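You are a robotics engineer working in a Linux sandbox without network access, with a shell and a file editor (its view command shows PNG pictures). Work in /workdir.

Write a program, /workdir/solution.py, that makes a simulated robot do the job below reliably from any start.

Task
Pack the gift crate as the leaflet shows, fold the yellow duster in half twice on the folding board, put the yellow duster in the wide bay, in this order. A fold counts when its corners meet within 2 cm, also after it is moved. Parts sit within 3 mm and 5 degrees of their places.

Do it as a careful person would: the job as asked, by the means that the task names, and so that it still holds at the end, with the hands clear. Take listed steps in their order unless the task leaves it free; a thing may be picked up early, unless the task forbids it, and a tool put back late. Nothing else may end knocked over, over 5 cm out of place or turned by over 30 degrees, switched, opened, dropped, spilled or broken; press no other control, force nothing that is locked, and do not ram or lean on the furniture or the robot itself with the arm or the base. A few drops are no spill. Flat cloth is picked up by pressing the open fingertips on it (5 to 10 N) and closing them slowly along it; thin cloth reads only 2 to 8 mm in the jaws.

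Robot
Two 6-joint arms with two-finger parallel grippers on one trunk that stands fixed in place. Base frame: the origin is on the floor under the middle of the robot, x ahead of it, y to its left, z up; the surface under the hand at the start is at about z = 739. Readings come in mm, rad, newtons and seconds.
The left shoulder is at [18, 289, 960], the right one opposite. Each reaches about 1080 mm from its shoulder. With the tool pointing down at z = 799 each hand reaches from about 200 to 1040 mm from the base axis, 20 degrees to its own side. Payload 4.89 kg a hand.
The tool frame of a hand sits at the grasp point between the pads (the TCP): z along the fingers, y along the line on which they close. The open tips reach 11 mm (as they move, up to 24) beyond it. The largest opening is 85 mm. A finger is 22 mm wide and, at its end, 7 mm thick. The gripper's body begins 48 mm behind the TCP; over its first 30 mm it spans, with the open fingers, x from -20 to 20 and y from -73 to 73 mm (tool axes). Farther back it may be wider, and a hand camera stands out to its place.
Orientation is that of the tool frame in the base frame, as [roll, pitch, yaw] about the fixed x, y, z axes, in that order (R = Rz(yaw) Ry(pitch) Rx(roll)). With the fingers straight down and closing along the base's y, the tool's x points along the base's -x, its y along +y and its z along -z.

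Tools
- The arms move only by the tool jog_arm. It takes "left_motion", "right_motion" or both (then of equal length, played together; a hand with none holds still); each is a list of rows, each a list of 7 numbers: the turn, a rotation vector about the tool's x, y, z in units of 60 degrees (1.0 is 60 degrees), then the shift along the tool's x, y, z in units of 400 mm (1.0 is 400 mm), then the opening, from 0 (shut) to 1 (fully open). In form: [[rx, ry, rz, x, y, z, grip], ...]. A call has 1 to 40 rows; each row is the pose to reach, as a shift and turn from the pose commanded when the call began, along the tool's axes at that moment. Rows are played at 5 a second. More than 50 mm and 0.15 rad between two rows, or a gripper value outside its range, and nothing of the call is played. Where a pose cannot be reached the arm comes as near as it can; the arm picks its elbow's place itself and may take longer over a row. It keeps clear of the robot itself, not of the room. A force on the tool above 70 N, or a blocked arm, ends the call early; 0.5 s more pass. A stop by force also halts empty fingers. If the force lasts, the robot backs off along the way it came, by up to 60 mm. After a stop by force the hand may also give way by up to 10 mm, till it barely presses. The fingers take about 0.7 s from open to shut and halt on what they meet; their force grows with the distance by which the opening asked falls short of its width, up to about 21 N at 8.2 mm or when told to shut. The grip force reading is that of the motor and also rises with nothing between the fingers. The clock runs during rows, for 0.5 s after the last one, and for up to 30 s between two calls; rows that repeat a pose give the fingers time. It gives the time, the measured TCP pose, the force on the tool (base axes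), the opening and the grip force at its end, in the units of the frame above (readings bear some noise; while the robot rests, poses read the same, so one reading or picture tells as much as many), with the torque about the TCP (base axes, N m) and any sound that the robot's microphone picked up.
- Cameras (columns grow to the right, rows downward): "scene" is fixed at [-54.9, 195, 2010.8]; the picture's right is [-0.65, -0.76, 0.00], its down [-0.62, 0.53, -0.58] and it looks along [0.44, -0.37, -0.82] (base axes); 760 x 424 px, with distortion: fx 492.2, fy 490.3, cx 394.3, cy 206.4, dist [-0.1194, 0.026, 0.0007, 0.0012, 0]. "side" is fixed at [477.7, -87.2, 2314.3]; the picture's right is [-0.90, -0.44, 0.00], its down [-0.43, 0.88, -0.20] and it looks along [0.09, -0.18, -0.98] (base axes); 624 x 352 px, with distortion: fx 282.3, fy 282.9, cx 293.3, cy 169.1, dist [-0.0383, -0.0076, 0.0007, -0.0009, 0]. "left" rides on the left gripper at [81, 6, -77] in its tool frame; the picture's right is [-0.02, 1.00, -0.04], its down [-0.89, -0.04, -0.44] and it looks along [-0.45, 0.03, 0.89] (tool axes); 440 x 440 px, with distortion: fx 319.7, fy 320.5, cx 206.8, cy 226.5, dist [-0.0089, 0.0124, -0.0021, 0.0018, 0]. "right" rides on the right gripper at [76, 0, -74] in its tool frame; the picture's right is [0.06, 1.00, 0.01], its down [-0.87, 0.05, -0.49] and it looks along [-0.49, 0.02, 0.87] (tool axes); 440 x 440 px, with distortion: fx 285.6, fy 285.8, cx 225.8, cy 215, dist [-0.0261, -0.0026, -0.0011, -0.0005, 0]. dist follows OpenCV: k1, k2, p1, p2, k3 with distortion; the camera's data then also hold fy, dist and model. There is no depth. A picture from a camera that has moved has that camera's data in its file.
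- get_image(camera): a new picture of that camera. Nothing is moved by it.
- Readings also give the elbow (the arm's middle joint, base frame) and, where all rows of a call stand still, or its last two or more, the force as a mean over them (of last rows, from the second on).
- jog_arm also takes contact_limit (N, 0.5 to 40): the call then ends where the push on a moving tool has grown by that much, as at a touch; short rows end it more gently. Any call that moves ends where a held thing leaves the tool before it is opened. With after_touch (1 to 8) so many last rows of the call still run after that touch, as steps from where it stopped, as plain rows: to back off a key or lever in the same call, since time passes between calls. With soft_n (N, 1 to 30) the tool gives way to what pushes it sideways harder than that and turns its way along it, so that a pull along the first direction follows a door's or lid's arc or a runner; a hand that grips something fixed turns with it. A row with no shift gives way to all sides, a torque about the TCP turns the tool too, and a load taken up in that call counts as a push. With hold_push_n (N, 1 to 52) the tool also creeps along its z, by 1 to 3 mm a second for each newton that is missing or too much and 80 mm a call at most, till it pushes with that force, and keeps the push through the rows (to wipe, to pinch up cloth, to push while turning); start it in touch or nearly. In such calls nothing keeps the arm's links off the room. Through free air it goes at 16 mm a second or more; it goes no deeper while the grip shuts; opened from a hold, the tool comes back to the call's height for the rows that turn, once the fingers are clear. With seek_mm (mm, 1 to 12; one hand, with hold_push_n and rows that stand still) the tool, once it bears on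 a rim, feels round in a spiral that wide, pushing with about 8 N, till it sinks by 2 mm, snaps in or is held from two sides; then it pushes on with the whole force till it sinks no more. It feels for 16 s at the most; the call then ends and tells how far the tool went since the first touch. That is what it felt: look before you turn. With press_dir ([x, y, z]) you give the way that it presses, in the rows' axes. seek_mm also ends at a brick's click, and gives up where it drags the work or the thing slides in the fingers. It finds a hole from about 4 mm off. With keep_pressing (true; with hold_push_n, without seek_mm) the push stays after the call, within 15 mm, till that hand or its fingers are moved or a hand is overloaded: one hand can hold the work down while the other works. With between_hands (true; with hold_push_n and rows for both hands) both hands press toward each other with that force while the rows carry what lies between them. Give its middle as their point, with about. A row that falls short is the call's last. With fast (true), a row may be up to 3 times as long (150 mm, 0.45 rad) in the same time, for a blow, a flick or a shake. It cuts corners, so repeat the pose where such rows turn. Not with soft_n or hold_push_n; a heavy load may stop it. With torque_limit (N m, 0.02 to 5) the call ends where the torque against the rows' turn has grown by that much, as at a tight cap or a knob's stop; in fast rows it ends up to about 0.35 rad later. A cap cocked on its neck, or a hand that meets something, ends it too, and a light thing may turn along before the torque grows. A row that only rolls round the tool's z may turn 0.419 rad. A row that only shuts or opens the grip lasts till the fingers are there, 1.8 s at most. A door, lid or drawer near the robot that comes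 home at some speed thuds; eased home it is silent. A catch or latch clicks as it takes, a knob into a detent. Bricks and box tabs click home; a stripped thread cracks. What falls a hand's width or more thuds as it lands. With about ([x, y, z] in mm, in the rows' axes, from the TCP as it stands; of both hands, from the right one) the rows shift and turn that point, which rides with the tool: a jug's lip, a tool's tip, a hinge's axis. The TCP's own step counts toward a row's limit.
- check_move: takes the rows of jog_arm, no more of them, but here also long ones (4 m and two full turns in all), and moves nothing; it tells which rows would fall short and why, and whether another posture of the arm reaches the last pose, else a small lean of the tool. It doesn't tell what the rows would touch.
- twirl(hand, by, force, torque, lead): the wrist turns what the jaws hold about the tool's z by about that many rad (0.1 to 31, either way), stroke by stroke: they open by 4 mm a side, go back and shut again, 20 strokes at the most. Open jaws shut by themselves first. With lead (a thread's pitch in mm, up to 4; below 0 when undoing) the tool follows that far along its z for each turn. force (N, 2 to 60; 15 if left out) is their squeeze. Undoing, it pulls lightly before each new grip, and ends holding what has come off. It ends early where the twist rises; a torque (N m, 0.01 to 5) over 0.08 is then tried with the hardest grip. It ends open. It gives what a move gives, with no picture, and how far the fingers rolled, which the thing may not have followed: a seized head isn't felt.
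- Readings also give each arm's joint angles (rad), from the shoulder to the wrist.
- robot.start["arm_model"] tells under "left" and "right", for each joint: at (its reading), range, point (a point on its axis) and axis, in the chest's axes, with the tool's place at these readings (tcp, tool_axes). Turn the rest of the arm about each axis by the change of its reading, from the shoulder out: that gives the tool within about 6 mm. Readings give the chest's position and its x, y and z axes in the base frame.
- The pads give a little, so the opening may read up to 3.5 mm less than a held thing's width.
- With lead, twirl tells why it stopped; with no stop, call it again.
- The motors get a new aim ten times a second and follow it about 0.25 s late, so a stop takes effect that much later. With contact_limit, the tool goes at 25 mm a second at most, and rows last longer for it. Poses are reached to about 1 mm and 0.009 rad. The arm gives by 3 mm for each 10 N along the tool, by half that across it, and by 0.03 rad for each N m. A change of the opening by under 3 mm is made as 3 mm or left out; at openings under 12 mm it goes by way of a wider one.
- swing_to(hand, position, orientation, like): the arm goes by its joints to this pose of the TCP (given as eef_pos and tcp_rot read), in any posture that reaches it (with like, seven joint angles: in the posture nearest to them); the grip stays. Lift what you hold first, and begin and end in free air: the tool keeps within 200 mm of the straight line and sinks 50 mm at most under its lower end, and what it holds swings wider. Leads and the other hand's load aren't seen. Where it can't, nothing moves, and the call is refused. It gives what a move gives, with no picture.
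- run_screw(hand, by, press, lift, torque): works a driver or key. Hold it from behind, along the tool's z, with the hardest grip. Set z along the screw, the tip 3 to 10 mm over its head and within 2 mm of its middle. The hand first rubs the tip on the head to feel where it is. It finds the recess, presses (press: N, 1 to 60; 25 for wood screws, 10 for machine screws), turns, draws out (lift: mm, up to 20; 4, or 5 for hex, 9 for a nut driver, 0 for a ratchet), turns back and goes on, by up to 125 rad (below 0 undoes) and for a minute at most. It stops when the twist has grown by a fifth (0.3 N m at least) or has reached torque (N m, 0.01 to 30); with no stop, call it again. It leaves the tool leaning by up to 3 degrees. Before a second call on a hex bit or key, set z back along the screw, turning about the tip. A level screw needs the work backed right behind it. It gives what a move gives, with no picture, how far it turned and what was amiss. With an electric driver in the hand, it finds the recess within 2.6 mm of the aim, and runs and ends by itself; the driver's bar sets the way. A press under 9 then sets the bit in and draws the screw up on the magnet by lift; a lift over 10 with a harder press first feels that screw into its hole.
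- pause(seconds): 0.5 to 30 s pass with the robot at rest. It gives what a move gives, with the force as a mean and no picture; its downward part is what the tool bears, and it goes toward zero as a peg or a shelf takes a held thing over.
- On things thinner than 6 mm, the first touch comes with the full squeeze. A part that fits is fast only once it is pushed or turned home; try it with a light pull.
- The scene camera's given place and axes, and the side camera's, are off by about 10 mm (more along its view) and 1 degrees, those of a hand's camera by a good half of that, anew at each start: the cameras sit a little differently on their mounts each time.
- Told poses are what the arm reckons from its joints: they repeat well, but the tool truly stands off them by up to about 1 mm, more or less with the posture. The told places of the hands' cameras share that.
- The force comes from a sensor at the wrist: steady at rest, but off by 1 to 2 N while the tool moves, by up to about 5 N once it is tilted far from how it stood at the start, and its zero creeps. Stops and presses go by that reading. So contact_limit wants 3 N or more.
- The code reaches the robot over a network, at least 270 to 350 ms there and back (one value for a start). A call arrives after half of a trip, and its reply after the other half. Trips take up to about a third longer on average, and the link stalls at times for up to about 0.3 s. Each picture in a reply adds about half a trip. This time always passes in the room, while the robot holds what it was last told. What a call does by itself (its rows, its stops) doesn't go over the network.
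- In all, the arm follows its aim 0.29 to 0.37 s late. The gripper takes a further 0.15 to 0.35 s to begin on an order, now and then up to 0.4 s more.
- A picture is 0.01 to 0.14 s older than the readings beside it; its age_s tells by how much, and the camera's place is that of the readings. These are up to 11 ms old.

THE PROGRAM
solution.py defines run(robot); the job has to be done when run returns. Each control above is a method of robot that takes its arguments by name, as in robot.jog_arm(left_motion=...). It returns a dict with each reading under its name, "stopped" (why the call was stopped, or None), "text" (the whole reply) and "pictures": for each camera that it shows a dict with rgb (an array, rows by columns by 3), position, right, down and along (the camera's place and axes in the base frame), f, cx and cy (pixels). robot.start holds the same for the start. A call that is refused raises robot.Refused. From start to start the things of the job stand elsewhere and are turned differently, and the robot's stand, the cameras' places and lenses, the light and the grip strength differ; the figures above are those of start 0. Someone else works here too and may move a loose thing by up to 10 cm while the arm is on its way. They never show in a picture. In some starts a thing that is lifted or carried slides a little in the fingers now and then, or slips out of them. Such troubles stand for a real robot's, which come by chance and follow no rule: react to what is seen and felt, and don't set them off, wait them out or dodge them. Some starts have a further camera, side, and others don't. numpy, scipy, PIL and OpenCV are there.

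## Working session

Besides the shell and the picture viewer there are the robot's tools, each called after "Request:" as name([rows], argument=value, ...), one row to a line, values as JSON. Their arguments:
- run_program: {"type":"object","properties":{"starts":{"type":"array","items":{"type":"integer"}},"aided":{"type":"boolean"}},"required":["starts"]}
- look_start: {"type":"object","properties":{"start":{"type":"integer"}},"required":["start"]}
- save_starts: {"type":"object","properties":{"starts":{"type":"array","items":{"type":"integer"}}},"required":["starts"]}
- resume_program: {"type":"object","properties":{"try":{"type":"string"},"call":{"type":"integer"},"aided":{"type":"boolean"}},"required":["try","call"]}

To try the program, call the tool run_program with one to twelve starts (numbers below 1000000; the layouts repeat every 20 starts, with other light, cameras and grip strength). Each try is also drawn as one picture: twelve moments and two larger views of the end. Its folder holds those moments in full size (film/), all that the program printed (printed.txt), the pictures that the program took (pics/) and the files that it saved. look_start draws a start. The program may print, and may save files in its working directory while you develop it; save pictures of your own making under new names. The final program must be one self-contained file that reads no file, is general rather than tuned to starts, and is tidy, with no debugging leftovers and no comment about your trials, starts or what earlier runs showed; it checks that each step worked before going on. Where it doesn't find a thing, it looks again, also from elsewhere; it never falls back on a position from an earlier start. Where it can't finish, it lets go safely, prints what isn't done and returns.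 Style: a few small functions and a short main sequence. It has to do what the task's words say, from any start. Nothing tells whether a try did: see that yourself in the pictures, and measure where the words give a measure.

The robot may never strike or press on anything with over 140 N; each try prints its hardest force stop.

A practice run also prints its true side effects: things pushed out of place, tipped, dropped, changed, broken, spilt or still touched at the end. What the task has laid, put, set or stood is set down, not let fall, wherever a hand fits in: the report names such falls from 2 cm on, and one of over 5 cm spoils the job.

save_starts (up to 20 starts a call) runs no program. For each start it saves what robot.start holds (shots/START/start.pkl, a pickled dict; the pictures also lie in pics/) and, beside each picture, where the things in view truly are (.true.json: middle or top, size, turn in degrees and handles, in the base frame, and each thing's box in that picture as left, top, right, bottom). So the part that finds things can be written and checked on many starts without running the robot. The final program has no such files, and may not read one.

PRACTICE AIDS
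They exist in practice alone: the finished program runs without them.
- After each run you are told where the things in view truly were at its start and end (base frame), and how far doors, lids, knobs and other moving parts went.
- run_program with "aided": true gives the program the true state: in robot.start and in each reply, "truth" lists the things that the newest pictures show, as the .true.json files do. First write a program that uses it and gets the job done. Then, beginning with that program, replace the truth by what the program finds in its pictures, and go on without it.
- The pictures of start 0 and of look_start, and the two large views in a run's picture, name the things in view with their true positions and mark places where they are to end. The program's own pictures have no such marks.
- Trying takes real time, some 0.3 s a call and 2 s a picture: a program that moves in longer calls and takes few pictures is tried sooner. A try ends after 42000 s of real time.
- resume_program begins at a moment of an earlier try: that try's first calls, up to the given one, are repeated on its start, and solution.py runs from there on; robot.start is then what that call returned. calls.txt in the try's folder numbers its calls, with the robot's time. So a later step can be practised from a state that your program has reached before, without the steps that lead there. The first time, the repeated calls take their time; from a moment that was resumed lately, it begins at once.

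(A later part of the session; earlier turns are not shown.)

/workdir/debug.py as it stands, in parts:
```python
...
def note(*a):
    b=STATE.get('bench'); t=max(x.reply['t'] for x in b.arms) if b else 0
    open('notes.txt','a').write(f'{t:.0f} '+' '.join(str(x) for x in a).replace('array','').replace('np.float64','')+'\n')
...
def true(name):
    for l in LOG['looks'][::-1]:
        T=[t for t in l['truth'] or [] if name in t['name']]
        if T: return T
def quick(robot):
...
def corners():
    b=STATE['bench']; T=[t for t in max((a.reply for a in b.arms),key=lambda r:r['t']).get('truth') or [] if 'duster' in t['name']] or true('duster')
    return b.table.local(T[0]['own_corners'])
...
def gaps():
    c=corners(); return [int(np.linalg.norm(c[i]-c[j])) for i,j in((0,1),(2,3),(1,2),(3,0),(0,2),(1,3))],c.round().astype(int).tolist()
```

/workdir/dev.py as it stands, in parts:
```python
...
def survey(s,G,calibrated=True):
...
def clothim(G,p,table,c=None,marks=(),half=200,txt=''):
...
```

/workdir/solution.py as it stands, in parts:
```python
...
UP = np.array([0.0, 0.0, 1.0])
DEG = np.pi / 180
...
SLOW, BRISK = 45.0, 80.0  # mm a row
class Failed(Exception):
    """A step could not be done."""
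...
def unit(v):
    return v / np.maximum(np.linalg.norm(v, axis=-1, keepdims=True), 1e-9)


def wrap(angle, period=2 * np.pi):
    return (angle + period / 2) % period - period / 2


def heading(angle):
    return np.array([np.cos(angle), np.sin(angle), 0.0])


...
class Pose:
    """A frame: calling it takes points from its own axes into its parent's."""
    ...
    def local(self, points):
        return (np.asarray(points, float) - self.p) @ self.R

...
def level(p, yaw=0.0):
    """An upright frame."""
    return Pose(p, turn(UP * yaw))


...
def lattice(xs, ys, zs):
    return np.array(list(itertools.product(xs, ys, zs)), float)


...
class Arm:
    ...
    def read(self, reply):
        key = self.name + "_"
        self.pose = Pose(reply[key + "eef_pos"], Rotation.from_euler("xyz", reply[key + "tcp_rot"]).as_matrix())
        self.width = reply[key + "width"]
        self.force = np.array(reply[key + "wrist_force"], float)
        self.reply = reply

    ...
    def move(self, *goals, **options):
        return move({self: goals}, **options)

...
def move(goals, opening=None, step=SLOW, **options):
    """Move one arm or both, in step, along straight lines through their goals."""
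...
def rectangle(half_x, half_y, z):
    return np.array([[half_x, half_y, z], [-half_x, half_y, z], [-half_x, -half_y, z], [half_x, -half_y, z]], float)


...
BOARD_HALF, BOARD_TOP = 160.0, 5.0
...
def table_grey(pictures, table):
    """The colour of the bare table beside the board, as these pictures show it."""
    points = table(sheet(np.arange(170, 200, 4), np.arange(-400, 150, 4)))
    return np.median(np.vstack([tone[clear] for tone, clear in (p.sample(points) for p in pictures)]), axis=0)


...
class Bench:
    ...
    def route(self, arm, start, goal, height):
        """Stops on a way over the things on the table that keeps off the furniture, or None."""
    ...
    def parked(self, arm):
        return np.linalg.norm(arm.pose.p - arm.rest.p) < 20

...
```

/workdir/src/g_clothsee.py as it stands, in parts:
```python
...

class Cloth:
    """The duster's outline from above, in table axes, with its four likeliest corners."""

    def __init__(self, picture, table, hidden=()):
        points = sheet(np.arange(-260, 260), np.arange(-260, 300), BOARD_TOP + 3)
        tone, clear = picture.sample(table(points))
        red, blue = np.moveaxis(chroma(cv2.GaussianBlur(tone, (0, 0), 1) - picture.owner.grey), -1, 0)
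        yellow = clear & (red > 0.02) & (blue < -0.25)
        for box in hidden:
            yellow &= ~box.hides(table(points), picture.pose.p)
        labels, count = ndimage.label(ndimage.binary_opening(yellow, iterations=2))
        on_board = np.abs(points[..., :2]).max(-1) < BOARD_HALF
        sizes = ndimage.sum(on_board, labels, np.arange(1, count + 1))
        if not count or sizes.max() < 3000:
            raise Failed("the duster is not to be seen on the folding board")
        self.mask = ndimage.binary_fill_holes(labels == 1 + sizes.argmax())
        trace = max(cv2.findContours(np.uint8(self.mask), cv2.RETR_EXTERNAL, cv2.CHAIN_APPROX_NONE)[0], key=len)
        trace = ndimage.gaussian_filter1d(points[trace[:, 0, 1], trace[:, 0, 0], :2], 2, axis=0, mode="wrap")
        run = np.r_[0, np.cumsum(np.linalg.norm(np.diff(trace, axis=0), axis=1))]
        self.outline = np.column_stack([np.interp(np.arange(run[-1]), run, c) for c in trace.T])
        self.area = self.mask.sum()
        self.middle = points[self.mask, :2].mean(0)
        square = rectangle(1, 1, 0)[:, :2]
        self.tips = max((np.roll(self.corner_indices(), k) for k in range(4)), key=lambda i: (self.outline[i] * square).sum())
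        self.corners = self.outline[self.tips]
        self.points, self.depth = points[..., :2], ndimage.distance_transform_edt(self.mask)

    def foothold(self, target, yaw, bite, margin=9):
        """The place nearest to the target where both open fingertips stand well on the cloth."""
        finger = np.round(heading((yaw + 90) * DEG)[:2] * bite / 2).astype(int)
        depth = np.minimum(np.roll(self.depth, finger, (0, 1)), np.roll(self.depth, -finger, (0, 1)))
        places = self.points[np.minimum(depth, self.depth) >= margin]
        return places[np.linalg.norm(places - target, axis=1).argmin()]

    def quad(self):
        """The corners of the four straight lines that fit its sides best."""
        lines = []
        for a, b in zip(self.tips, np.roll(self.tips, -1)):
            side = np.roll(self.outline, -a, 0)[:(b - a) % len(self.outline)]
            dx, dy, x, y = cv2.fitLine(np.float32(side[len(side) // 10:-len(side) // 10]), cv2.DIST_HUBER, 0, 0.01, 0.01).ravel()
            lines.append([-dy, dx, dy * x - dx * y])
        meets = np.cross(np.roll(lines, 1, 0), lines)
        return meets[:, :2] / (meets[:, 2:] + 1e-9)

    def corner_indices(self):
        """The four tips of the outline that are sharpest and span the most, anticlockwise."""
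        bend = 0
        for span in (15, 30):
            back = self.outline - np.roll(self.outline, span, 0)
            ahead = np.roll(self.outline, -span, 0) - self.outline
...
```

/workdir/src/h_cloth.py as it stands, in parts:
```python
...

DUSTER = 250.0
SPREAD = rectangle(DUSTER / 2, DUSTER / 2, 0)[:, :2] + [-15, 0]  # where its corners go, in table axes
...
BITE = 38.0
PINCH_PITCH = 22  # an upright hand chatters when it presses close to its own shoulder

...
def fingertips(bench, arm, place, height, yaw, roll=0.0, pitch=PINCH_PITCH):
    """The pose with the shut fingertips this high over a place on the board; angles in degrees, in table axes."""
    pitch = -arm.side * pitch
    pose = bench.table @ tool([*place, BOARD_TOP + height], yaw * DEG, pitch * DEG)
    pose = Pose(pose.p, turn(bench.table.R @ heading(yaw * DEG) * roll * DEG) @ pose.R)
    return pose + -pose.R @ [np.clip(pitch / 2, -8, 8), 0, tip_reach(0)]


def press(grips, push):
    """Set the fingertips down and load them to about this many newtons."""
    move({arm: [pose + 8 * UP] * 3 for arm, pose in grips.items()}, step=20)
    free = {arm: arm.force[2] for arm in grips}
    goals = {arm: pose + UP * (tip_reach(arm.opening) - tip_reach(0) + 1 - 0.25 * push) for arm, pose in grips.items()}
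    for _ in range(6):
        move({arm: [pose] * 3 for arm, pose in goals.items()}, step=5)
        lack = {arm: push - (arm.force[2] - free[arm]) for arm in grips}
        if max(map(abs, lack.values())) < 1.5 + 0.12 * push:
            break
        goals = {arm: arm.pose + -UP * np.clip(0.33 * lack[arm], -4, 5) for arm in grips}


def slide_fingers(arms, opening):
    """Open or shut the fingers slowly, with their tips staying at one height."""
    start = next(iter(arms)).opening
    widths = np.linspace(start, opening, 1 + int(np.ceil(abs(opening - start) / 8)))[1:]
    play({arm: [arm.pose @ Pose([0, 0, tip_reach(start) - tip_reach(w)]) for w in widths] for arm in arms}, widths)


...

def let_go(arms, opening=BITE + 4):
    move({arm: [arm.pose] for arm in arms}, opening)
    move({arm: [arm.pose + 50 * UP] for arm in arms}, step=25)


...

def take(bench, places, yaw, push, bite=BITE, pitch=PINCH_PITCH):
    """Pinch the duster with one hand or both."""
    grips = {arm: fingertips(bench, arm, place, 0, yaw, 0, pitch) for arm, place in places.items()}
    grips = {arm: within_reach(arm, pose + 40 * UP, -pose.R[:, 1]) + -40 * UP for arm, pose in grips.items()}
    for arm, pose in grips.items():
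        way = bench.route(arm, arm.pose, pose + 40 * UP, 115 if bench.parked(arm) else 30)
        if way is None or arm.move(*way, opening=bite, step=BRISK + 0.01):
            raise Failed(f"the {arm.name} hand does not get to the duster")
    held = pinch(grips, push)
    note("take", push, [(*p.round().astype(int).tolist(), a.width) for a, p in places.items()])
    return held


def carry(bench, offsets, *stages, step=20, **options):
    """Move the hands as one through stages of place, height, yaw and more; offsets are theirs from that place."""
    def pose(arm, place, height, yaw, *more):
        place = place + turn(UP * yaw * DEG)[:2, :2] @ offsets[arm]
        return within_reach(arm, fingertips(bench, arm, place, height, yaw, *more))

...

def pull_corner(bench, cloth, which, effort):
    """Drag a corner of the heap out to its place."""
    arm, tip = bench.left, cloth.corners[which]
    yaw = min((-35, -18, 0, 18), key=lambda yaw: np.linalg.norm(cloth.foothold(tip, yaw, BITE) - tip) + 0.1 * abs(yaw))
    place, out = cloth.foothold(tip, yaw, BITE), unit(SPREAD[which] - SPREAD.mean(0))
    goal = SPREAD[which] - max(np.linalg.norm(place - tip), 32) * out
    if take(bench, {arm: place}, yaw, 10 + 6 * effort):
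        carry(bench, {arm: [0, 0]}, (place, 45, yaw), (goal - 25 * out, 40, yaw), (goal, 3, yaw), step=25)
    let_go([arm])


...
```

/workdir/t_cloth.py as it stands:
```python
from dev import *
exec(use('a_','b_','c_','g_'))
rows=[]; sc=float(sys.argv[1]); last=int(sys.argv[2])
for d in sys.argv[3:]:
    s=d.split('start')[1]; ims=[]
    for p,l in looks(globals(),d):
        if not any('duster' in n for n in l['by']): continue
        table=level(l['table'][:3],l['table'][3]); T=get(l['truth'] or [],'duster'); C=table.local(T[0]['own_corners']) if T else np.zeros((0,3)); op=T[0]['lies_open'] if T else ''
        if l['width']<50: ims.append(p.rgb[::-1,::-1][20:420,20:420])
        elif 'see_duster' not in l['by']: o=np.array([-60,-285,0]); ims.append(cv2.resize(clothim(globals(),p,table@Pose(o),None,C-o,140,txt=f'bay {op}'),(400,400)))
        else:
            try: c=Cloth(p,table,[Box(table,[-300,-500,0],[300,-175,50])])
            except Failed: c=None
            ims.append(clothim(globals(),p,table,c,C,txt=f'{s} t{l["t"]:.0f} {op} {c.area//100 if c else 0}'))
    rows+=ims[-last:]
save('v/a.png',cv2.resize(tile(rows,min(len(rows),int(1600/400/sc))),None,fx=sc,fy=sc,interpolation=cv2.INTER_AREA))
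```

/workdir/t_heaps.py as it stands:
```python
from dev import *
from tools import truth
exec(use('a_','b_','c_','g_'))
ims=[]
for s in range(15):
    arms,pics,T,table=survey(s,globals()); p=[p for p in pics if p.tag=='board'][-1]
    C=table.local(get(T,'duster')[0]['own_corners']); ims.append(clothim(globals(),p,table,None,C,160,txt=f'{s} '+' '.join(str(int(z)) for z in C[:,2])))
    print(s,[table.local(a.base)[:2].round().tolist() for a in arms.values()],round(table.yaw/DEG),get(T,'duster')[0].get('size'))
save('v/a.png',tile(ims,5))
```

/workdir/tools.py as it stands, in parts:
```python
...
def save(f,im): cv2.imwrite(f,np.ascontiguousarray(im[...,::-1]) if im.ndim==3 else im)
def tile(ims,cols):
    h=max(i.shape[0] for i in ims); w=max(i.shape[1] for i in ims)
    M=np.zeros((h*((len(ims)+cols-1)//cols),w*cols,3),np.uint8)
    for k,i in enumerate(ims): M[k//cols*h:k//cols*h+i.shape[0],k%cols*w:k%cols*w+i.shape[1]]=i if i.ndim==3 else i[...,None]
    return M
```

```bash
cd /workdir && cp src/h_cloth.py old2_h_cloth.py && cp src/g_clothsee.py old_g.py && python3 - <<'E'
g=open('src/g_clothsee.py').read()
a=g.index('        trace = max(cv2.findContours')
g=g[:a]+'''        self.points, self.depth = points[..., :2], ndimage.distance_transform_edt(self.mask)
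        self.area = self.mask.sum()
        trace = max(cv2.findContours(np.uint8(self.mask), cv2.RETR_EXTERNAL, cv2.CHAIN_APPROX_NONE)[0], key=len)
        self.outline = ndimage.gaussian_filter1d(self.points[trace[:, 0, 1], trace[:, 0, 0]], 2, axis=0, mode="wrap")
        jut = self.outline - (np.roll(self.outline, 20, 0) + np.roll(self.outline, -20, 0)) / 2
        self.corners = self.outline[((self.outline + 1.5 * jut) @ OUTWARD.T).argmax(0)]
        middle, size, angle = cv2.minAreaRect(np.float32(self.outline))
        self.middle, self.yaw = np.array(middle), 10 + wrap(angle - 10, 90)
        self.size = np.roll(size, round((angle - self.yaw) / 90))
        self.fill = self.area / self.size.prod()

    def foothold(self, target, yaw=0, bite=0, margin=9):
        """The place nearest to the target where both fingertips stand well on the cloth and on the board."""
        firm = (self.depth >= margin) & (np.abs(self.points).max(-1) < FIRM_HALF)
        finger = np.round(heading((yaw + 90) * DEG)[:2] * bite / 2).astype(int)
        places = self.points[firm & np.roll(firm, finger, (0, 1)) & np.roll(firm, -finger, (0, 1))]
        return places[np.linalg.norm(places - target, axis=1).argmin()]

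    def midline(self, shift, inset):
        """The far and the near end of the line that halves the cloth, moved to the left by shift."""
        line = level([*self.middle, 0], self.yaw * DEG)(lattice(np.arange(-135, 135), [shift], [0]))[:, :2]
        depth = ndimage.map_coordinates(self.depth, (line - self.points[0, 0]).T, order=1)
        return line[(depth >= inset) & (np.abs(line).max(1) < FIRM_HALF - 4)][[-1, 0]]
'''
g=g.replace('class Cloth:','''FIRM_HALF = BOARD_HALF - 13  # a fingertip chatters on the board's very edge
FAR_LEFT, NEAR_LEFT, NEAR_RIGHT, FAR_RIGHT = range(4)
OUTWARD = np.array([heading(angle * DEG)[:2] for angle in (52, 145, 238, -22)])


class Cloth:''').replace("with its four likeliest corners","with its four outermost tips and the tightest box round it")
open('src/g_clothsee.py','w').write(g)
h=open('src/h_cloth.py').read()
a=h.index('DUSTER = 250'); b=h.index('PINCH_PITCH = 22')
h=h[:a]+'''SPREAD = level([-6, -5, 0], 9 * DEG)(rectangle(127, 127, 0))[:, :2]  # where its corners go, in table axes
BITE = 44.0
'''+h[b:]
h=h.replace('PINCH_PITCH = 22','PINCH_PITCH = 25')
h=h[:h.index('def pull_corner')]+'''def drag(bench, cloth, tip, goal):
    """Put a fingertip on a tip of the cloth and slide that to the goal."""
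    arm, place = bench.left, cloth.foothold(tip)
    end = np.clip(goal - np.linalg.norm(place - tip) * unit(goal - SPREAD.mean(0)), -FIRM_HALF, FIRM_HALF)
    approach(bench, arm, fingertips(bench, arm, place + 22 * unit(cloth.middle - tip), 38, 0), 0)
    press({arm: fingertips(bench, arm, place, 0, 0)}, 6)
    arm.move(arm.pose + bench.table.R @ [*(end - place), 0], step=12)
    note("drag", place, end.round(), arm.force)
    arm.move(arm.pose + 40 * UP, step=20)


def is_flat(cloth):
    return cloth.size.min() > max(0.95 * cloth.size.max(), 235) and cloth.fill > 0.84


def spread(bench):
    cloth = see_duster(bench)
    for _ in range(3):
        for which in (FAR_LEFT, FAR_RIGHT, NEAR_LEFT, NEAR_RIGHT):
            if np.linalg.norm(cloth.corners[which] - SPREAD[which]) > 10:
                drag(bench, cloth, cloth.corners[which], SPREAD[which])
                cloth = see_duster(bench)
        if is_flat(cloth):
            return cloth
    raise Failed("the duster does not come to lie flat")


def first_fold(bench, cloth, push, roll):
    far, near = cloth.midline(0, 13)
    middle, half = (far + near) / 2, np.linalg.norm(far - near) / 2
    if take(bench, {bench.left: far, bench.right: near}, cloth.yaw, push):
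        hands = {arm: [arm.side * half, 0] for arm in bench.arms}
        carry(bench, hands, (middle, 150, cloth.yaw), ([30, 0], 150, 90, -roll, 0), ([30, 0], 150, 90, -roll, 0))
        legs("hang1", hands)
        carry(bench, hands, ([25, 0], 118, 90, -roll, 0), ([-25, 0], 88, 90, -roll, 0), ([-80, 0], 42, 90, -roll, 0), ([-125, 0], 10, 90, -roll, 0), step=12)
        note("laid1", *gaps())
    let_go(bench.arms, 24)


def second_fold(bench, cloth, push, bite, roll):
    middle, hands = cloth.midline(0, 10).mean(0), {bench.left: [0, 0]}
    if take(bench, {bench.left: middle + [8, 0]}, cloth.yaw, push, bite):
        carry(bench, hands, (middle, 150, cloth.yaw), ([-65, 90], 150, 0, roll), ([-65, 90], 150, 0, roll))
        legs("hang2", hands)
        carry(bench, hands, ([-65, 80], 112, 0, roll), ([-65, 10], 78, 0, roll), ([-65, -50], 38, 0, roll), ([-65, -90], 12, 0, roll), step=12)
        note("laid2", *gaps())
    let_go(hands, 28)
'''
h=h.replace('''def let_go(arms, opening=BITE + 4):
    move({arm: [arm.pose] for arm in arms}, opening)
    move({arm: [arm.pose + 50 * UP] for arm in arms}, step=25)
''','''def let_go(arms, opening):
    move({arm: [arm.pose] for arm in arms}, opening)
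    move({arm: [arm.pose @ Pose([0, 0, -20])] for arm in arms}, step=10)
    move({arm: [arm.pose, arm.pose @ Pose([0, 0, -50])] for arm in arms}, opening + 25, step=15)
''').replace('''    for arm, pose in grips.items():
        way = bench.route(arm, arm.pose, pose + 40 * UP, 115 if bench.parked(arm) else 30)
        if way is None or arm.move(*way, opening=bite, step=BRISK + 0.01):
            raise Failed(f"the {arm.name} hand does not get to the duster")
''','''    for arm, pose in grips.items():
        approach(bench, arm, pose + 40 * UP, bite)
''').replace('def take(','''def approach(bench, arm, pose, opening):
    way = bench.route(arm, arm.pose, pose, 115 if bench.parked(arm) else 30)
    if way is None or arm.move(*way, opening=opening, step=BRISK + 0.01):
        raise Failed(f"the {arm.name} hand does not get to the duster")


def take(''').replace('''    press(grips, push)
    slide_fingers(grips, 0)
''','''    press(grips, push)
    legs("pressed", grips)
    slide_fingers(grips, 0)
    legs("shut", grips)
''')
open('src/h_cloth.py','w').write(h)
d=open('debug.py').read()
d+='''def legs(t,arms):
    b=STATE['bench']; c=corners(); out=[]
    for a in arms:
        p=b.table.local(a.pose([0,0,24])); d=np.linalg.norm(c-p,axis=1); i=sorted(np.argsort(d)[:4//len(arms)]); out+=[a.name[0],{int(k):int(round(d[k])) for k in i},a.width,'F',int(a.force[2])]
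    note(t,*out,*([c.round().astype(int).tolist()] if 'hang' in t else []))
_see=see_duster
def see_duster(b):
    c=_see(b); note('  see',true('duster')[0]['lies_open'],c.size.round(),round(c.fill,2),round(c.yaw)); return c
'''
open('debug.py','w').write(d)
E
cat > ex10.py <<'E'

def run(robot):
    b=quick(robot); L,R=b.arms; s=STATE['s']
    c=spread(b); note('FLAT',*gaps())
    first_fold(b,c,22,22); c=see_duster(b); note('FOLD1',*gaps())
    second_fold(b,c,28,(56,76)[s%2],25); c=see_duster(b); note('FOLD2',*gaps())
E
cat src/*.py debug.py ex10.py > solution.py; python3 -c "exec(open('solution.py').read())"
cat >> t_heaps.py <<'E'
ims=[]
for s in range(15):
    arms,pics,T,table=survey(s,globals()); p=[p for p in pics if p.tag=='board'][-1]; p.owner.grey=table_grey([q for q in pics if q.arm=='left'],table)
    c=Cloth(p,table); ims.append(clothim(globals(),p,table,c,[c.foothold(t) for t in c.corners],160))
save('v/a.png',cv2.resize(tile(ims,8),None,fx=.6,fy=.6,interpolation=cv2.INTER_AREA))
E
python3 t_heaps.py >/dev/null
```

```text
(no output)
```

View /workdir/v/a.png

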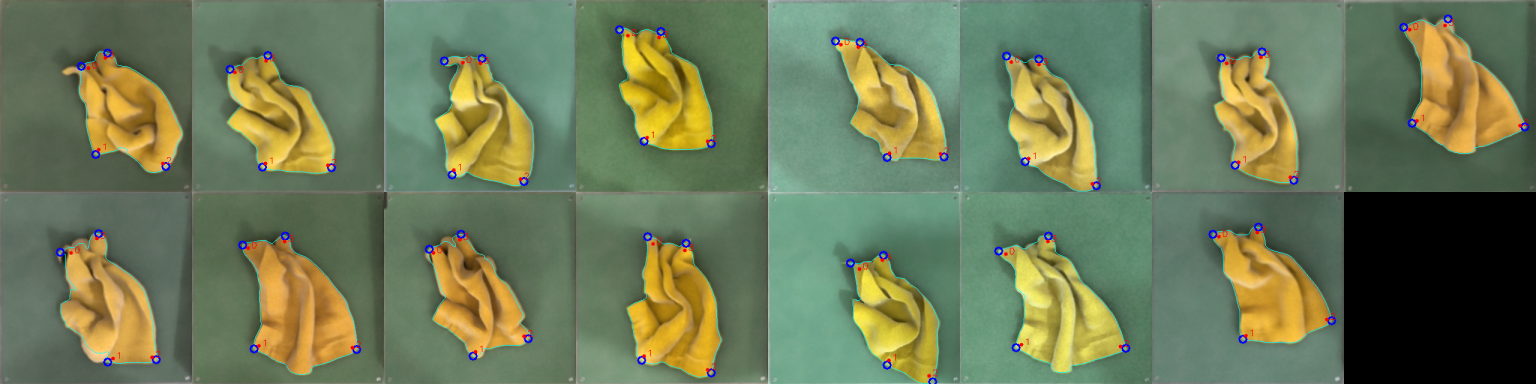

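```bash
cd /workdir && sed -i 's/(52, 145, 238, -22)/(55, 130, 238, -22)/' src/g_clothsee.py && cat src/*.py debug.py ex10.py > solution.py
```

```text
(no output)
```

Request:
run_program(starts=[0,1,2,5,8,10,13,7], aided=true)

```text
start 0: the program crashed; ended at 131 s after 71 calls; force stops 0; side effects: none; picture: runs/028_start0/film.png
truly, at the start (base frame, mm): long pale divider middle [762.0, -275.0, 763.0], turned -96.0 degrees; short dark divider middle [695.0, -268.0, 763.0], turned -96.0 degrees; long pale divider middle [797.0, -271.0, 763.0], turned -97.0 degrees; short dark divider middle [727.0, -279.0, 763.0], turned -98.0 degrees; name board middle [661.0, -264.0, 763.0], turned -96.0 degrees; feed bottle middle [501.0, -171.0, 782.0], turned 104.0 degrees; twine spool middle [476.0, -328.0, 770.0], turned -69.0 degrees; oil bottle middle [625.0, -371.0, 782.0], turned 167.0 degrees; seedling pot middle [588.0, -196.0, 770.0], turned 156.0 degrees; wax jar middle [718.0, -384.0, 769.0], turned -3.0 degrees; seedling pot middle [526.0, -274.0, 770.0], turned 149.0 degrees; yellow duster middle [656.0, 206.0, 759.0], its own corners [[726.0, 296.0, 768.0], [745.0, 225.0, 744.0], [578.0, 151.0, 744.0], [647.0, 267.0, 749.0]], 32% lying open; folding board top [682.0, 247.0, 744.0], turned -96.0 degrees; wide bay top [579.0, -21.0, 744.0], turned -107.0 degrees; gift crate middle [634.0, -38.0, 762.0], turned -107.0 degrees
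truly, at the end (base frame, mm): long pale divider middle [762.0, -275.0, 763.0], turned -96.0 degrees; short dark divider middle [695.0, -268.0, 763.0], turned -96.0 degrees; long pale divider middle [797.0, -271.0, 763.0], turned -97.0 degrees; short dark divider middle [727.0, -279.0, 763.0], turned -98.0 degrees; name board middle [661.0, -264.0, 763.0], turned -96.0 degrees; feed bottle middle [501.0, -171.0, 782.0], turned 104.0 degrees; twine spool middle [476.0, -328.0, 770.0], turned -69.0 degrees; oil bottle middle [625.0, -371.0, 782.0], turned 167.0 degrees; seedling pot middle [588.0, -196.0, 770.0], turned 156.0 degrees; wax jar middle [718.0, -384.0, 769.0], turned -3.0 degrees; seedling pot middle [526.0, -274.0, 770.0], turned 149.0 degrees; yellow duster middle [675.0, 239.0, 749.0], its own corners [[798.0, 372.0, 744.0], [809.0, 128.0, 744.0], [552.0, 107.0, 751.0], [546.0, 356.0, 745.0]], 89% lying open; folding board top [682.0, 247.0, 744.0], turned -96.0 degrees; wide bay top [579.0, -21.0, 744.0], turned -107.0 degrees; gift crate middle [634.0, -38.0, 762.0], turned -107.0 degrees; leaflet middle [979.0, -158.0, 871.0], turned -91.0 degrees
Traceback (most recent call last):
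  File "solution.py", line 847, in run
    first_fold(b,c,22,22); c=see_duster(b); note('FOLD1',*gaps())
    ~~~~~~~~~~^^^^^^^^^^^
  File "solution.py", line 763, in first_fold
    if take(bench, {bench.left: far, bench.right: near}, cloth.yaw, push):
       ~~~~^^^^^^^^^^^^^^^^^^^^^^^^^^^^^^^^^^^^^^^^^^^^^^^^^^^^^^^^^^^^^^
  File "solution.py", line 718, in take
    approach(bench, arm, pose + 40 * UP, bite)
    ~~~~~~~~^^^^^^^^^^^^^^^^^^^^^^^^^^^^^^^^^^
  File "solution.py", line 710, in approach
    raise Failed(f"the {arm.name} hand does not get to the duster")
<run_path>.Failed: the right hand does not get to the duster

start 1: the program crashed; ended at 162 s after 91 calls; force stops 0; side effects: none; picture: runs/028_start1/film.png
truly, at the start (base frame, mm): long pale divider middle [660.0, -335.0, 758.0], turned 84.0 degrees; short dark divider middle [696.0, -339.0, 758.0], turned -96.0 degrees; long pale divider middle [802.0, -350.0, 758.0], turned -96.0 degrees; short dark divider middle [732.0, -340.0, 758.0], turned -96.0 degrees; name board middle [765.0, -360.0, 758.0], turned 85.0 degrees; feed bottle middle [448.0, -367.0, 778.0], turned 140.0 degrees; twine spool middle [586.0, -232.0, 765.0], turned 16.0 degrees; oil bottle middle [496.0, -266.0, 778.0], turned -174.0 degrees; seedling pot middle [570.0, -386.0, 765.0], turned 165.0 degrees; wax jar middle [691.0, -457.0, 764.0], turned -82.0 degrees; seedling pot middle [563.0, -304.0, 765.0], turned -123.0 degrees; yellow duster middle [664.0, 200.0, 754.0], its own corners [[719.0, 267.0, 738.0], [750.0, 199.0, 753.0], [563.0, 125.0, 738.0], [652.0, 275.0, 750.0]], 32% lying open; folding board top [681.0, 175.0, 737.0], turned -96.0 degrees; wide bay top [586.0, -89.0, 738.0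], turned -96.0 degrees; gift crate middle [646.0, -96.0, 757.0], turned -96.0 degrees
truly, at the end (base frame, mm): long pale divider middle [660.0, -335.0, 758.0], turned 84.0 degrees; short dark divider middle [696.0, -339.0, 758.0], turned -96.0 degrees; long pale divider middle [802.0, -350.0, 758.0], turned -96.0 degrees; short dark divider middle [732.0, -340.0, 758.0], turned -96.0 degrees; name board middle [765.0, -360.0, 758.0], turned 85.0 degrees; feed bottle middle [448.0, -367.0, 778.0], turned 140.0 degrees; twine spool middle [586.0, -232.0, 765.0], turned 16.0 degrees; oil bottle middle [496.0, -266.0, 778.0], turned -174.0 degrees; seedling pot middle [570.0, -386.0, 765.0], turned 165.0 degrees; wax jar middle [691.0, -457.0, 764.0], turned -82.0 degrees; seedling pot middle [563.0, -304.0, 765.0], turned -123.0 degrees; yellow duster middle [669.0, 158.0, 743.0], its own corners [[766.0, 269.0, 738.0], [797.0, 56.0, 738.0], [556.0, 72.0, 738.0], [530.0, 262.0, 738.0]], 79% lying open; folding board top [681.0, 175.0, 737.0], turned -96.0 degrees; wide bay top [586.0, -89.0, 738.0], turned -96.0 degrees; gift crate middle [646.0, -96.0, 757.0], turned -96.0 degrees
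Traceback (most recent call last):
  File "solution.py", line 846, in run
    c=spread(b); note('FLAT',*gaps())
  File "solution.py", line 757, in spread
    raise Failed("the duster does not come to lie flat")
<run_path>.Failed: the duster does not come to lie flat

start 2: the program crashed; ended at 142 s after 75 calls; force stops 1, the hardest at 80 N; side effects: none; picture: runs/028_start2/film.png
truly, at the start (base frame, mm): long pale divider middle [713.0, 52.0, 764.0], turned -77.0 degrees; short dark divider middle [648.0, 41.0, 764.0], turned -76.0 degrees; long pale divider middle [746.0, 60.0, 764.0], turned -77.0 degrees; short dark divider middle [683.0, 36.0, 764.0], turned -77.0 degrees; name board middle [614.0, 38.0, 764.0], turned -74.0 degrees; feed bottle middle [501.0, 56.0, 783.0], turned -84.0 degrees; twine spool middle [497.0, -128.0, 771.0], turned -44.0 degrees; oil bottle middle [430.0, 38.0, 783.0], turned 61.0 degrees; seedling pot middle [576.0, -70.0, 771.0], turned -84.0 degrees; wax jar middle [527.0, -1.0, 770.0], turned 102.0 degrees; seedling pot middle [448.0, -63.0, 771.0], turned -60.0 degrees; yellow duster middle [439.0, 507.0, 761.0], its own corners [[501.0, 590.0, 759.0], [524.0, 527.0, 752.0], [342.0, 417.0, 746.0], [409.0, 580.0, 754.0]], 34% lying open; folding board top [462.0, 516.0, 745.0], turned -77.0 degrees; wide bay top [468.0, 241.0, 746.0], turned -83.0 degrees; gift crate middle [524.0, 248.0, 763.0], turned -83.0 degrees; wooden pot middle [888.0, -220.0, 1208.0], turned -74.0 degrees
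truly, at the end (base frame, mm): long pale divider middle [713.0, 52.0, 764.0], turned -77.0 degrees; short dark divider middle [648.0, 41.0, 764.0], turned -76.0 degrees; long pale divider middle [746.0, 60.0, 764.0], turned -77.0 degrees; short dark divider middle [683.0, 36.0, 764.0], turned -77.0 degrees; name board middle [614.0, 38.0, 764.0], turned -74.0 degrees; feed bottle middle [501.0, 56.0, 783.0], turned -84.0 degrees; twine spool middle [497.0, -128.0, 771.0], turned -44.0 degrees; oil bottle middle [430.0, 38.0, 783.0], turned 61.0 degrees; seedling pot middle [576.0, -70.0, 771.0], turned -84.0 degrees; wax jar middle [527.0, -1.0, 770.0], turned 102.0 degrees; seedling pot middle [448.0, -63.0, 771.0], turned -60.0 degrees; yellow duster middle [432.0, 515.0, 749.0], its own corners [[506.0, 684.0, 746.0], [571.0, 437.0, 746.0], [377.0, 344.0, 752.0], [266.0, 579.0, 741.0]], 87% lying open; folding board top [462.0, 516.0, 745.0], turned -77.0 degrees; wide bay top [468.0, 241.0, 746.0], turned -83.0 degrees; gift crate middle [524.0, 248.0, 763.0], turned -83.0 degrees; leaflet middle [842.0, 306.0, 881.0], turned -84.0 degrees
Traceback (most recent call last):
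  File "solution.py", line 847, in run
    first_fold(b,c,22,22); c=see_duster(b); note('FOLD1',*gaps())
    ~~~~~~~~~~^^^^^^^^^^^
  File "solution.py", line 763, in first_fold
    if take(bench, {bench.left: far, bench.right: near}, cloth.yaw, push):
       ~~~~^^^^^^^^^^^^^^^^^^^^^^^^^^^^^^^^^^^^^^^^^^^^^^^^^^^^^^^^^^^^^^
  File "solution.py", line 718, in take
    approach(bench, arm, pose + 40 * UP, bite)
    ~~~~~~~~^^^^^^^^^^^^^^^^^^^^^^^^^^^^^^^^^^
  File "solution.py", line 710, in approach
    raise Failed(f"the {arm.name} hand does not get to the duster")
<run_path>.Failed: the right hand does not get to the duster

start 5: the program crashed; ended at 148 s after 82 calls; force stops 1, the hardest at 85 N; side effects: none; picture: runs/028_start5/film.png
truly, at the start (base frame, mm): long pale divider middle [789.0, -18.0, 760.0], turned -80.0 degrees; short dark divider middle [718.0, -25.0, 760.0], turned -80.0 degrees; long pale divider middle [824.0, -5.0, 760.0], turned -80.0 degrees; short dark divider middle [753.0, -18.0, 760.0], turned -80.0 degrees; name board middle [680.0, -22.0, 760.0], turned -80.0 degrees; feed bottle middle [535.0, -170.0, 780.0], turned -139.0 degrees; twine spool middle [580.0, 24.0, 767.0], turned 9.0 degrees; oil bottle middle [595.0, -165.0, 780.0], turned -175.0 degrees; seedling pot middle [743.0, -146.0, 767.0], turned 96.0 degrees; wax jar middle [497.0, -95.0, 766.0], turned 161.0 degrees; seedling pot middle [489.0, 10.0, 767.0], turned 162.0 degrees; yellow duster middle [531.0, 472.0, 757.0], its own corners [[613.0, 556.0, 755.0], [616.0, 508.0, 742.0], [429.0, 402.0, 740.0], [529.0, 533.0, 749.0]], 31% lying open; folding board top [560.0, 465.0, 739.0], turned -80.0 degrees; wide bay top [527.0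, 184.0, 740.0], turned -80.0 degrees; gift crate middle [588.0, 195.0, 759.0], turned -80.0 degrees; wooden pot middle [946.0, -293.0, 1205.0], turned -77.0 degrees
truly, at the end (base frame, mm): long pale divider middle [789.0, -18.0, 760.0], turned -80.0 degrees; short dark divider middle [718.0, -25.0, 760.0], turned -80.0 degrees; long pale divider middle [824.0, -5.0, 760.0], turned -80.0 degrees; short dark divider middle [753.0, -18.0, 760.0], turned -80.0 degrees; name board middle [680.0, -22.0, 760.0], turned -80.0 degrees; feed bottle middle [535.0, -170.0, 780.0], turned -139.0 degrees; twine spool middle [580.0, 24.0, 767.0], turned 9.0 degrees; oil bottle middle [595.0, -165.0, 780.0], turned -175.0 degrees; seedling pot middle [743.0, -146.0, 767.0], turned 96.0 degrees; wax jar middle [497.0, -95.0, 766.0], turned 161.0 degrees; seedling pot middle [489.0, 10.0, 767.0], turned 162.0 degrees; yellow duster middle [555.0, 443.0, 741.0], its own corners [[633.0, 612.0, 740.0], [698.0, 370.0, 740.0], [463.0, 324.0, 740.0], [388.0, 509.0, 740.0]], 85% lying open; folding board top [560.0, 465.0, 739.0], turned -80.0 degrees; wide bay top [527.0, 184.0, 740.0], turned -80.0 degrees; gift crate middle [588.0, 195.0, 759.0], turned -80.0 degrees
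Traceback (most recent call last):
  File "solution.py", line 846, in run
    c=spread(b); note('FLAT',*gaps())
  File "solution.py", line 757, in spread
    raise Failed("the duster does not come to lie flat")
<run_path>.Failed: the duster does not come to lie flat

start 8: the program crashed; ended at 214 s after 114 calls; force stops 0; side effects: none; picture: runs/028_start8/film.png
truly, at the start (base frame, mm): long pale divider middle [783.0, 16.0, 769.0], turned -76.0 degrees; short dark divider middle [711.0, -3.0, 769.0], turned -76.0 degrees; long pale divider middle [820.0, 25.0, 769.0], turned -76.0 degrees; short dark divider middle [747.0, 6.0, 769.0], turned -76.0 degrees; name board middle [674.0, -12.0, 769.0], turned -76.0 degrees; feed bottle middle [479.0, 30.0, 790.0], turned -63.0 degrees; twine spool middle [576.0, -156.0, 777.0], turned -134.0 degrees; oil bottle middle [480.0, -63.0, 790.0], turned 17.0 degrees; seedling pot middle [633.0, -113.0, 777.0], turned -63.0 degrees; wax jar middle [512.0, -151.0, 776.0], turned -174.0 degrees; seedling pot middle [601.0, -30.0, 777.0], turned -157.0 degrees; yellow duster middle [514.0, 462.0, 762.0], its own corners [[547.0, 541.0, 748.0], [606.0, 484.0, 751.0], [427.0, 394.0, 748.0], [480.0, 523.0, 751.0]], 34% lying open; folding board top [520.0, 475.0, 747.0], turned -76.0 degrees; wide bay top [526.0, 195.0, 748.0], turned -82.0 degrees; gift crate middle [589.0, 204.0, 768.0], turned -82.0 degrees
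truly, at the end (base frame, mm): long pale divider middle [783.0, 16.0, 769.0], turned -76.0 degrees; short dark divider middle [711.0, -3.0, 769.0], turned -76.0 degrees; long pale divider middle [820.0, 25.0, 769.0], turned -76.0 degrees; short dark divider middle [747.0, 6.0, 769.0], turned -76.0 degrees; name board middle [674.0, -12.0, 769.0], turned -76.0 degrees; feed bottle middle [479.0, 30.0, 790.0], turned -63.0 degrees; twine spool middle [576.0, -156.0, 777.0], turned -134.0 degrees; oil bottle middle [480.0, -63.0, 790.0], turned 17.0 degrees; seedling pot middle [633.0, -113.0, 777.0], turned -63.0 degrees; wax jar middle [512.0, -151.0, 776.0], turned -174.0 degrees; seedling pot middle [601.0, -30.0, 777.0], turned -157.0 degrees; yellow duster middle [519.0, 450.0, 753.0], its own corners [[563.0, 616.0, 748.0], [672.0, 404.0, 748.0], [437.0, 351.0, 748.0], [352.0, 492.0, 748.0]], 76% lying open; folding board top [520.0, 475.0, 747.0], turned -76.0 degrees; wide bay top [526.0, 193.0, 748.0], turned -81.0 degrees; gift crate middle [590.0, 203.0, 768.0], turned -81.0 degrees
Traceback (most recent call last):
  File "solution.py", line 846, in run
    c=spread(b); note('FLAT',*gaps())
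  File "solution.py", line 757, in spread
    raise Failed("the duster does not come to lie flat")
<run_path>.Failed: the duster does not come to lie flat

start 10: the program crashed; ended at 181 s after 98 calls; force stops 0; side effects: none; picture: runs/028_start10/film.png
truly, at the start (base frame, mm): long pale divider middle [532.0, -216.0, 764.0], turned 81.0 degrees; short dark divider middle [568.0, -222.0, 764.0], turned -99.0 degrees; long pale divider middle [677.0, -239.0, 764.0], turned -99.0 degrees; short dark divider middle [604.0, -227.0, 764.0], turned -99.0 degrees; name board middle [643.0, -220.0, 764.0], turned 79.0 degrees; feed bottle middle [402.0, -130.0, 785.0], turned -2.0 degrees; twine spool middle [503.0, -115.0, 772.0], turned 140.0 degrees; oil bottle middle [508.0, -338.0, 785.0], turned -96.0 degrees; seedling pot middle [574.0, -341.0, 771.0], turned 100.0 degrees; wax jar middle [459.0, -165.0, 771.0], turned 77.0 degrees; seedling pot middle [367.0, -243.0, 771.0], turned 83.0 degrees; yellow duster middle [582.0, 302.0, 760.0], its own corners [[636.0, 367.0, 743.0], [676.0, 305.0, 747.0], [487.0, 250.0, 743.0], [546.0, 374.0, 743.0]], 30% lying open; wide bay top [458.0, 22.0, 743.0], turned -97.0 degrees; wooden pot middle [695.0, -550.0, 1207.0], turned -97.0 degrees; gift crate middle [520.0, 14.0, 763.0], turned -97.0 degrees; leaflet middle [822.0, -36.0, 862.0], turned -98.0 degrees
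truly, at the end (base frame, mm): long pale divider middle [532.0, -216.0, 764.0], turned 81.0 degrees; short dark divider middle [568.0, -222.0, 764.0], turned -99.0 degrees; long pale divider middle [677.0, -239.0, 764.0], turned -99.0 degrees; short dark divider middle [604.0, -227.0, 764.0], turned -99.0 degrees; name board middle [643.0, -220.0, 764.0], turned 79.0 degrees; feed bottle middle [402.0, -130.0, 785.0], turned -2.0 degrees; twine spool middle [503.0, -115.0, 772.0], turned 140.0 degrees; oil bottle middle [508.0, -338.0, 785.0], turned -96.0 degrees; seedling pot middle [574.0, -341.0, 771.0], turned 100.0 degrees; wax jar middle [459.0, -165.0, 771.0], turned 77.0 degrees; seedling pot middle [367.0, -243.0, 771.0], turned 83.0 degrees; yellow duster middle [565.0, 268.0, 750.0], its own corners [[667.0, 385.0, 743.0], [704.0, 171.0, 746.0], [465.0, 202.0, 746.0], [426.0, 371.0, 743.0]], 78% lying open; folding board top [582.0, 292.0, 742.0], turned -99.0 degrees; wide bay top [458.0, 22.0, 743.0], turned -97.0 degrees; wooden pot middle [695.0, -550.0, 1207.0], turned -97.0 degrees; gift crate middle [520.0, 14.0, 763.0], turned -97.0 degrees
Traceback (most recent call last):
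  File "solution.py", line 846, in run
    c=spread(b); note('FLAT',*gaps())
  File "solution.py", line 757, in spread
    raise Failed("the duster does not come to lie flat")
<run_path>.Failed: the duster does not come to lie flat

start 13: the program crashed; ended at 128 s after 75 calls; force stops 0; side effects: none; picture: runs/028_start13/film.png
truly, at the start (base frame, mm): long pale divider middle [829.0, 63.0, 772.0], turned -77.0 degrees; short dark divider middle [761.0, 48.0, 772.0], turned -77.0 degrees; long pale divider middle [727.0, 40.0, 772.0], turned 103.0 degrees; short dark divider middle [795.0, 56.0, 772.0], turned -77.0 degrees; name board middle [863.0, 71.0, 772.0], turned 103.0 degrees; feed bottle middle [584.0, -3.0, 792.0], turned 75.0 degrees; twine spool middle [658.0, -40.0, 780.0], turned 153.0 degrees; oil bottle middle [597.0, -100.0, 792.0], turned 27.0 degrees; seedling pot middle [533.0, -33.0, 779.0], turned -76.0 degrees; wax jar middle [559.0, 80.0, 779.0], turned -110.0 degrees; seedling pot middle [660.0, 96.0, 779.0], turned 20.0 degrees; yellow duster middle [571.0, 527.0, 769.0], its own corners [[622.0, 634.0, 770.0], [665.0, 566.0, 757.0], [501.0, 420.0, 753.0], [473.0, 575.0, 753.0]], 37% lying open; wide bay top [562.0, 227.0, 753.0], turned -79.0 degrees; gift crate middle [621.0, 238.0, 771.0], turned -79.0 degrees
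truly, at the end (base frame, mm): long pale divider middle [829.0, 63.0, 772.0], turned -77.0 degrees; short dark divider middle [761.0, 48.0, 772.0], turned -77.0 degrees; long pale divider middle [727.0, 40.0, 772.0], turned 103.0 degrees; short dark divider middle [795.0, 56.0, 772.0], turned -77.0 degrees; name board middle [863.0, 71.0, 772.0], turned 103.0 degrees; feed bottle middle [584.0, -3.0, 792.0], turned 75.0 degrees; twine spool middle [658.0, -40.0, 780.0], turned 153.0 degrees; oil bottle middle [597.0, -100.0, 792.0], turned 27.0 degrees; seedling pot middle [533.0, -33.0, 779.0], turned -76.0 degrees; wax jar middle [559.0, 80.0, 779.0], turned -110.0 degrees; seedling pot middle [660.0, 96.0, 779.0], turned 20.0 degrees; yellow duster middle [577.0, 519.0, 755.0], its own corners [[647.0, 687.0, 753.0], [738.0, 459.0, 754.0], [496.0, 394.0, 753.0], [410.0, 576.0, 753.0]], 85% lying open; folding board top [583.0, 531.0, 752.0], turned -77.0 degrees; wide bay top [562.0, 227.0, 753.0], turned -79.0 degrees; gift crate middle [621.0, 238.0, 771.0], turned -79.0 degrees
Traceback (most recent call last):
  File "solution.py", line 846, in run
    c=spread(b); note('FLAT',*gaps())
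  File "solution.py", line 757, in spread
    raise Failed("the duster does not come to lie flat")
<run_path>.Failed: the duster does not come to lie flat

start 7: the program crashed; ended at 20 s after 12 calls; force stops 0; side effects: none; picture: runs/028_start7/film.png
truly, at the start (base frame, mm): long pale divider middle [770.0, -377.0, 766.0], turned 78.0 degrees; short dark divider middle [665.0, -366.0, 766.0], turned -102.0 degrees; long pale divider middle [699.0, -373.0, 766.0], turned 78.0 degrees; short dark divider middle [733.0, -380.0, 766.0], turned -102.0 degrees; name board middle [630.0, -359.0, 766.0], turned -102.0 degrees; feed bottle middle [655.0, -491.0, 786.0], turned 158.0 degrees; twine spool middle [542.0, -248.0, 774.0], turned -96.0 degrees; oil bottle middle [476.0, -232.0, 786.0], turned -6.0 degrees; seedling pot middle [534.0, -441.0, 774.0], turned -53.0 degrees; wax jar middle [463.0, -428.0, 773.0], turned -40.0 degrees; seedling pot middle [523.0, -338.0, 774.0], turned 73.0 degrees; yellow duster middle [725.0, 117.0, 763.0], its own corners [[823.0, 183.0, 763.0], [829.0, 118.0, 747.0], [613.0, 49.0, 747.0], [670.0, 205.0, 747.0]], 37% lying open; folding board top [702.0, 147.0, 746.0], turned -102.0 degrees; wide bay top [575.0, -99.0, 747.0], turned -103.0 degrees; gift crate middle [633.0, -112.0, 765.0], turned -103.0 degrees; wooden pot middle [774.0, -700.0, 1211.0], turned -100.0 degrees
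truly, at the end (base frame, mm): long pale divider middle [770.0, -377.0, 766.0], turned 78.0 degrees; short dark divider middle [665.0, -366.0, 766.0], turned -102.0 degrees; long pale divider middle [699.0, -373.0, 766.0], turned 78.0 degrees; short dark divider middle [733.0, -380.0, 766.0], turned -102.0 degrees; name board middle [630.0, -359.0, 766.0], turned -102.0 degrees; feed bottle middle [655.0, -491.0, 786.0], turned 158.0 degrees; twine spool middle [542.0, -248.0, 774.0], turned -96.0 degrees; oil bottle middle [476.0, -232.0, 786.0], turned -6.0 degrees; seedling pot middle [534.0, -441.0, 774.0], turned -53.0 degrees; wax jar middle [463.0, -428.0, 773.0], turned -40.0 degrees; seedling pot middle [523.0, -338.0, 774.0], turned 73.0 degrees; yellow duster middle [742.0, 156.0, 761.0], its own corners [[832.0, 264.0, 762.0], [856.0, 167.0, 769.0], [650.0, 56.0, 747.0], [632.0, 237.0, 747.0]], 48% lying open; folding board top [702.0, 147.0, 746.0], turned -102.0 degrees; wide bay top [575.0, -99.0, 747.0], turned -103.0 degrees; gift crate middle [633.0, -112.0, 765.0], turned -103.0 degrees
Traceback (most recent call last):
  File "solution.py", line 846, in run
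    c=spread(b); note('FLAT',*gaps())
  File "solution.py", line 753, in spread
    drag(bench, cloth, cloth.corners[which], SPREAD[which])
    ~~~~^^^^^^^^^^^^^^^^^^^^^^^^^^^^^^^^^^^^^^^^^^^^^^^^^^^
  File "solution.py", line 737, in drag
    approach(bench, arm, fingertips(bench, arm, place + 22 * unit(cloth.middle - tip), 38, 0), 0)
    ~~~~~~~~^^^^^^^^^^^^^^^^^^^^^^^^^^^^^^^^^^^^^^^^^^^^^^^^^^^^^^^^^^^^^^^^^^^^^^^^^^^^^^^^^^^^^
  File "solution.py", line 710, in approach
    raise Failed(f"the {arm.name} hand does not get to the duster")
<run_path>.Failed: the left hand does not get to the duster
```

```bash
cd /workdir; for d in runs/028*; do echo == $d; grep -v -E "drag|  see|take" $d/notes.txt | cut -c1-170; done; python3 t_cloth.py .36 11 runs/028*
```

```text
== runs/028_start0
123 FLAT [244, 249, 257, 252, 361, 348] [[102, 136, 5], [139, -105, 5], [-115, -153, 12], [-147, 94, 6]]
131 !! right the arm fell short [ -27.51 -101.29   94.95] move approach
131 >> right hand out of reach, approached as far as the arm can: row 10 (row 10: the arm would meet the other arm; short by 31.0 mm and 0.017 rad)
131 >> right joints allow a turn about the tool's z of: [2.269, -3.665]
== runs/028_start1
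32 >> left hand out of reach, approached as far as the arm can: row 15 (row 15: joint 3 at its end (1 is at the shoulder); short by 8.0 mm and 0.0 rad)
32 >> left joints allow a turn about the tool's z of: [3.142, -2.793]
85 >> left hand out of reach, approached as far as the arm can: row 6 (row 6: joint 3 at its end (1 is at the shoulder); short by 10.0 mm and 0.0 rad)
85 >> left joints allow a turn about the tool's z of: [3.142, -2.793]
132 >> left hand out of reach, approached as far as the arm can: row 2 (row 2: joint 3 at its end (1 is at the shoulder); short by 20.0 mm and 0.0 rad)
132 >> left joints allow a turn about the tool's z of: [3.142, -2.793]
== runs/028_start10
== runs/028_start13
== runs/028_start2
134 FLAT [255, 260, 215, 262, 363, 336] [[81, 154, 6], [88, -101, 6], [-122, -148, 12], [-177, 105, 1]]
142 !! right the arm fell short [   6.06 -167.17  101.85] move approach
142 >> right hand out of reach, approached as far as the arm can: row 11 (row 11: the arm would meet the other arm; short by 10.0 mm and 0.0 rad)
142 >> right joints allow a turn about the tool's z of: [0.0, -3.665]
== runs/028_start5
== runs/028_start7
== runs/028_start8
```

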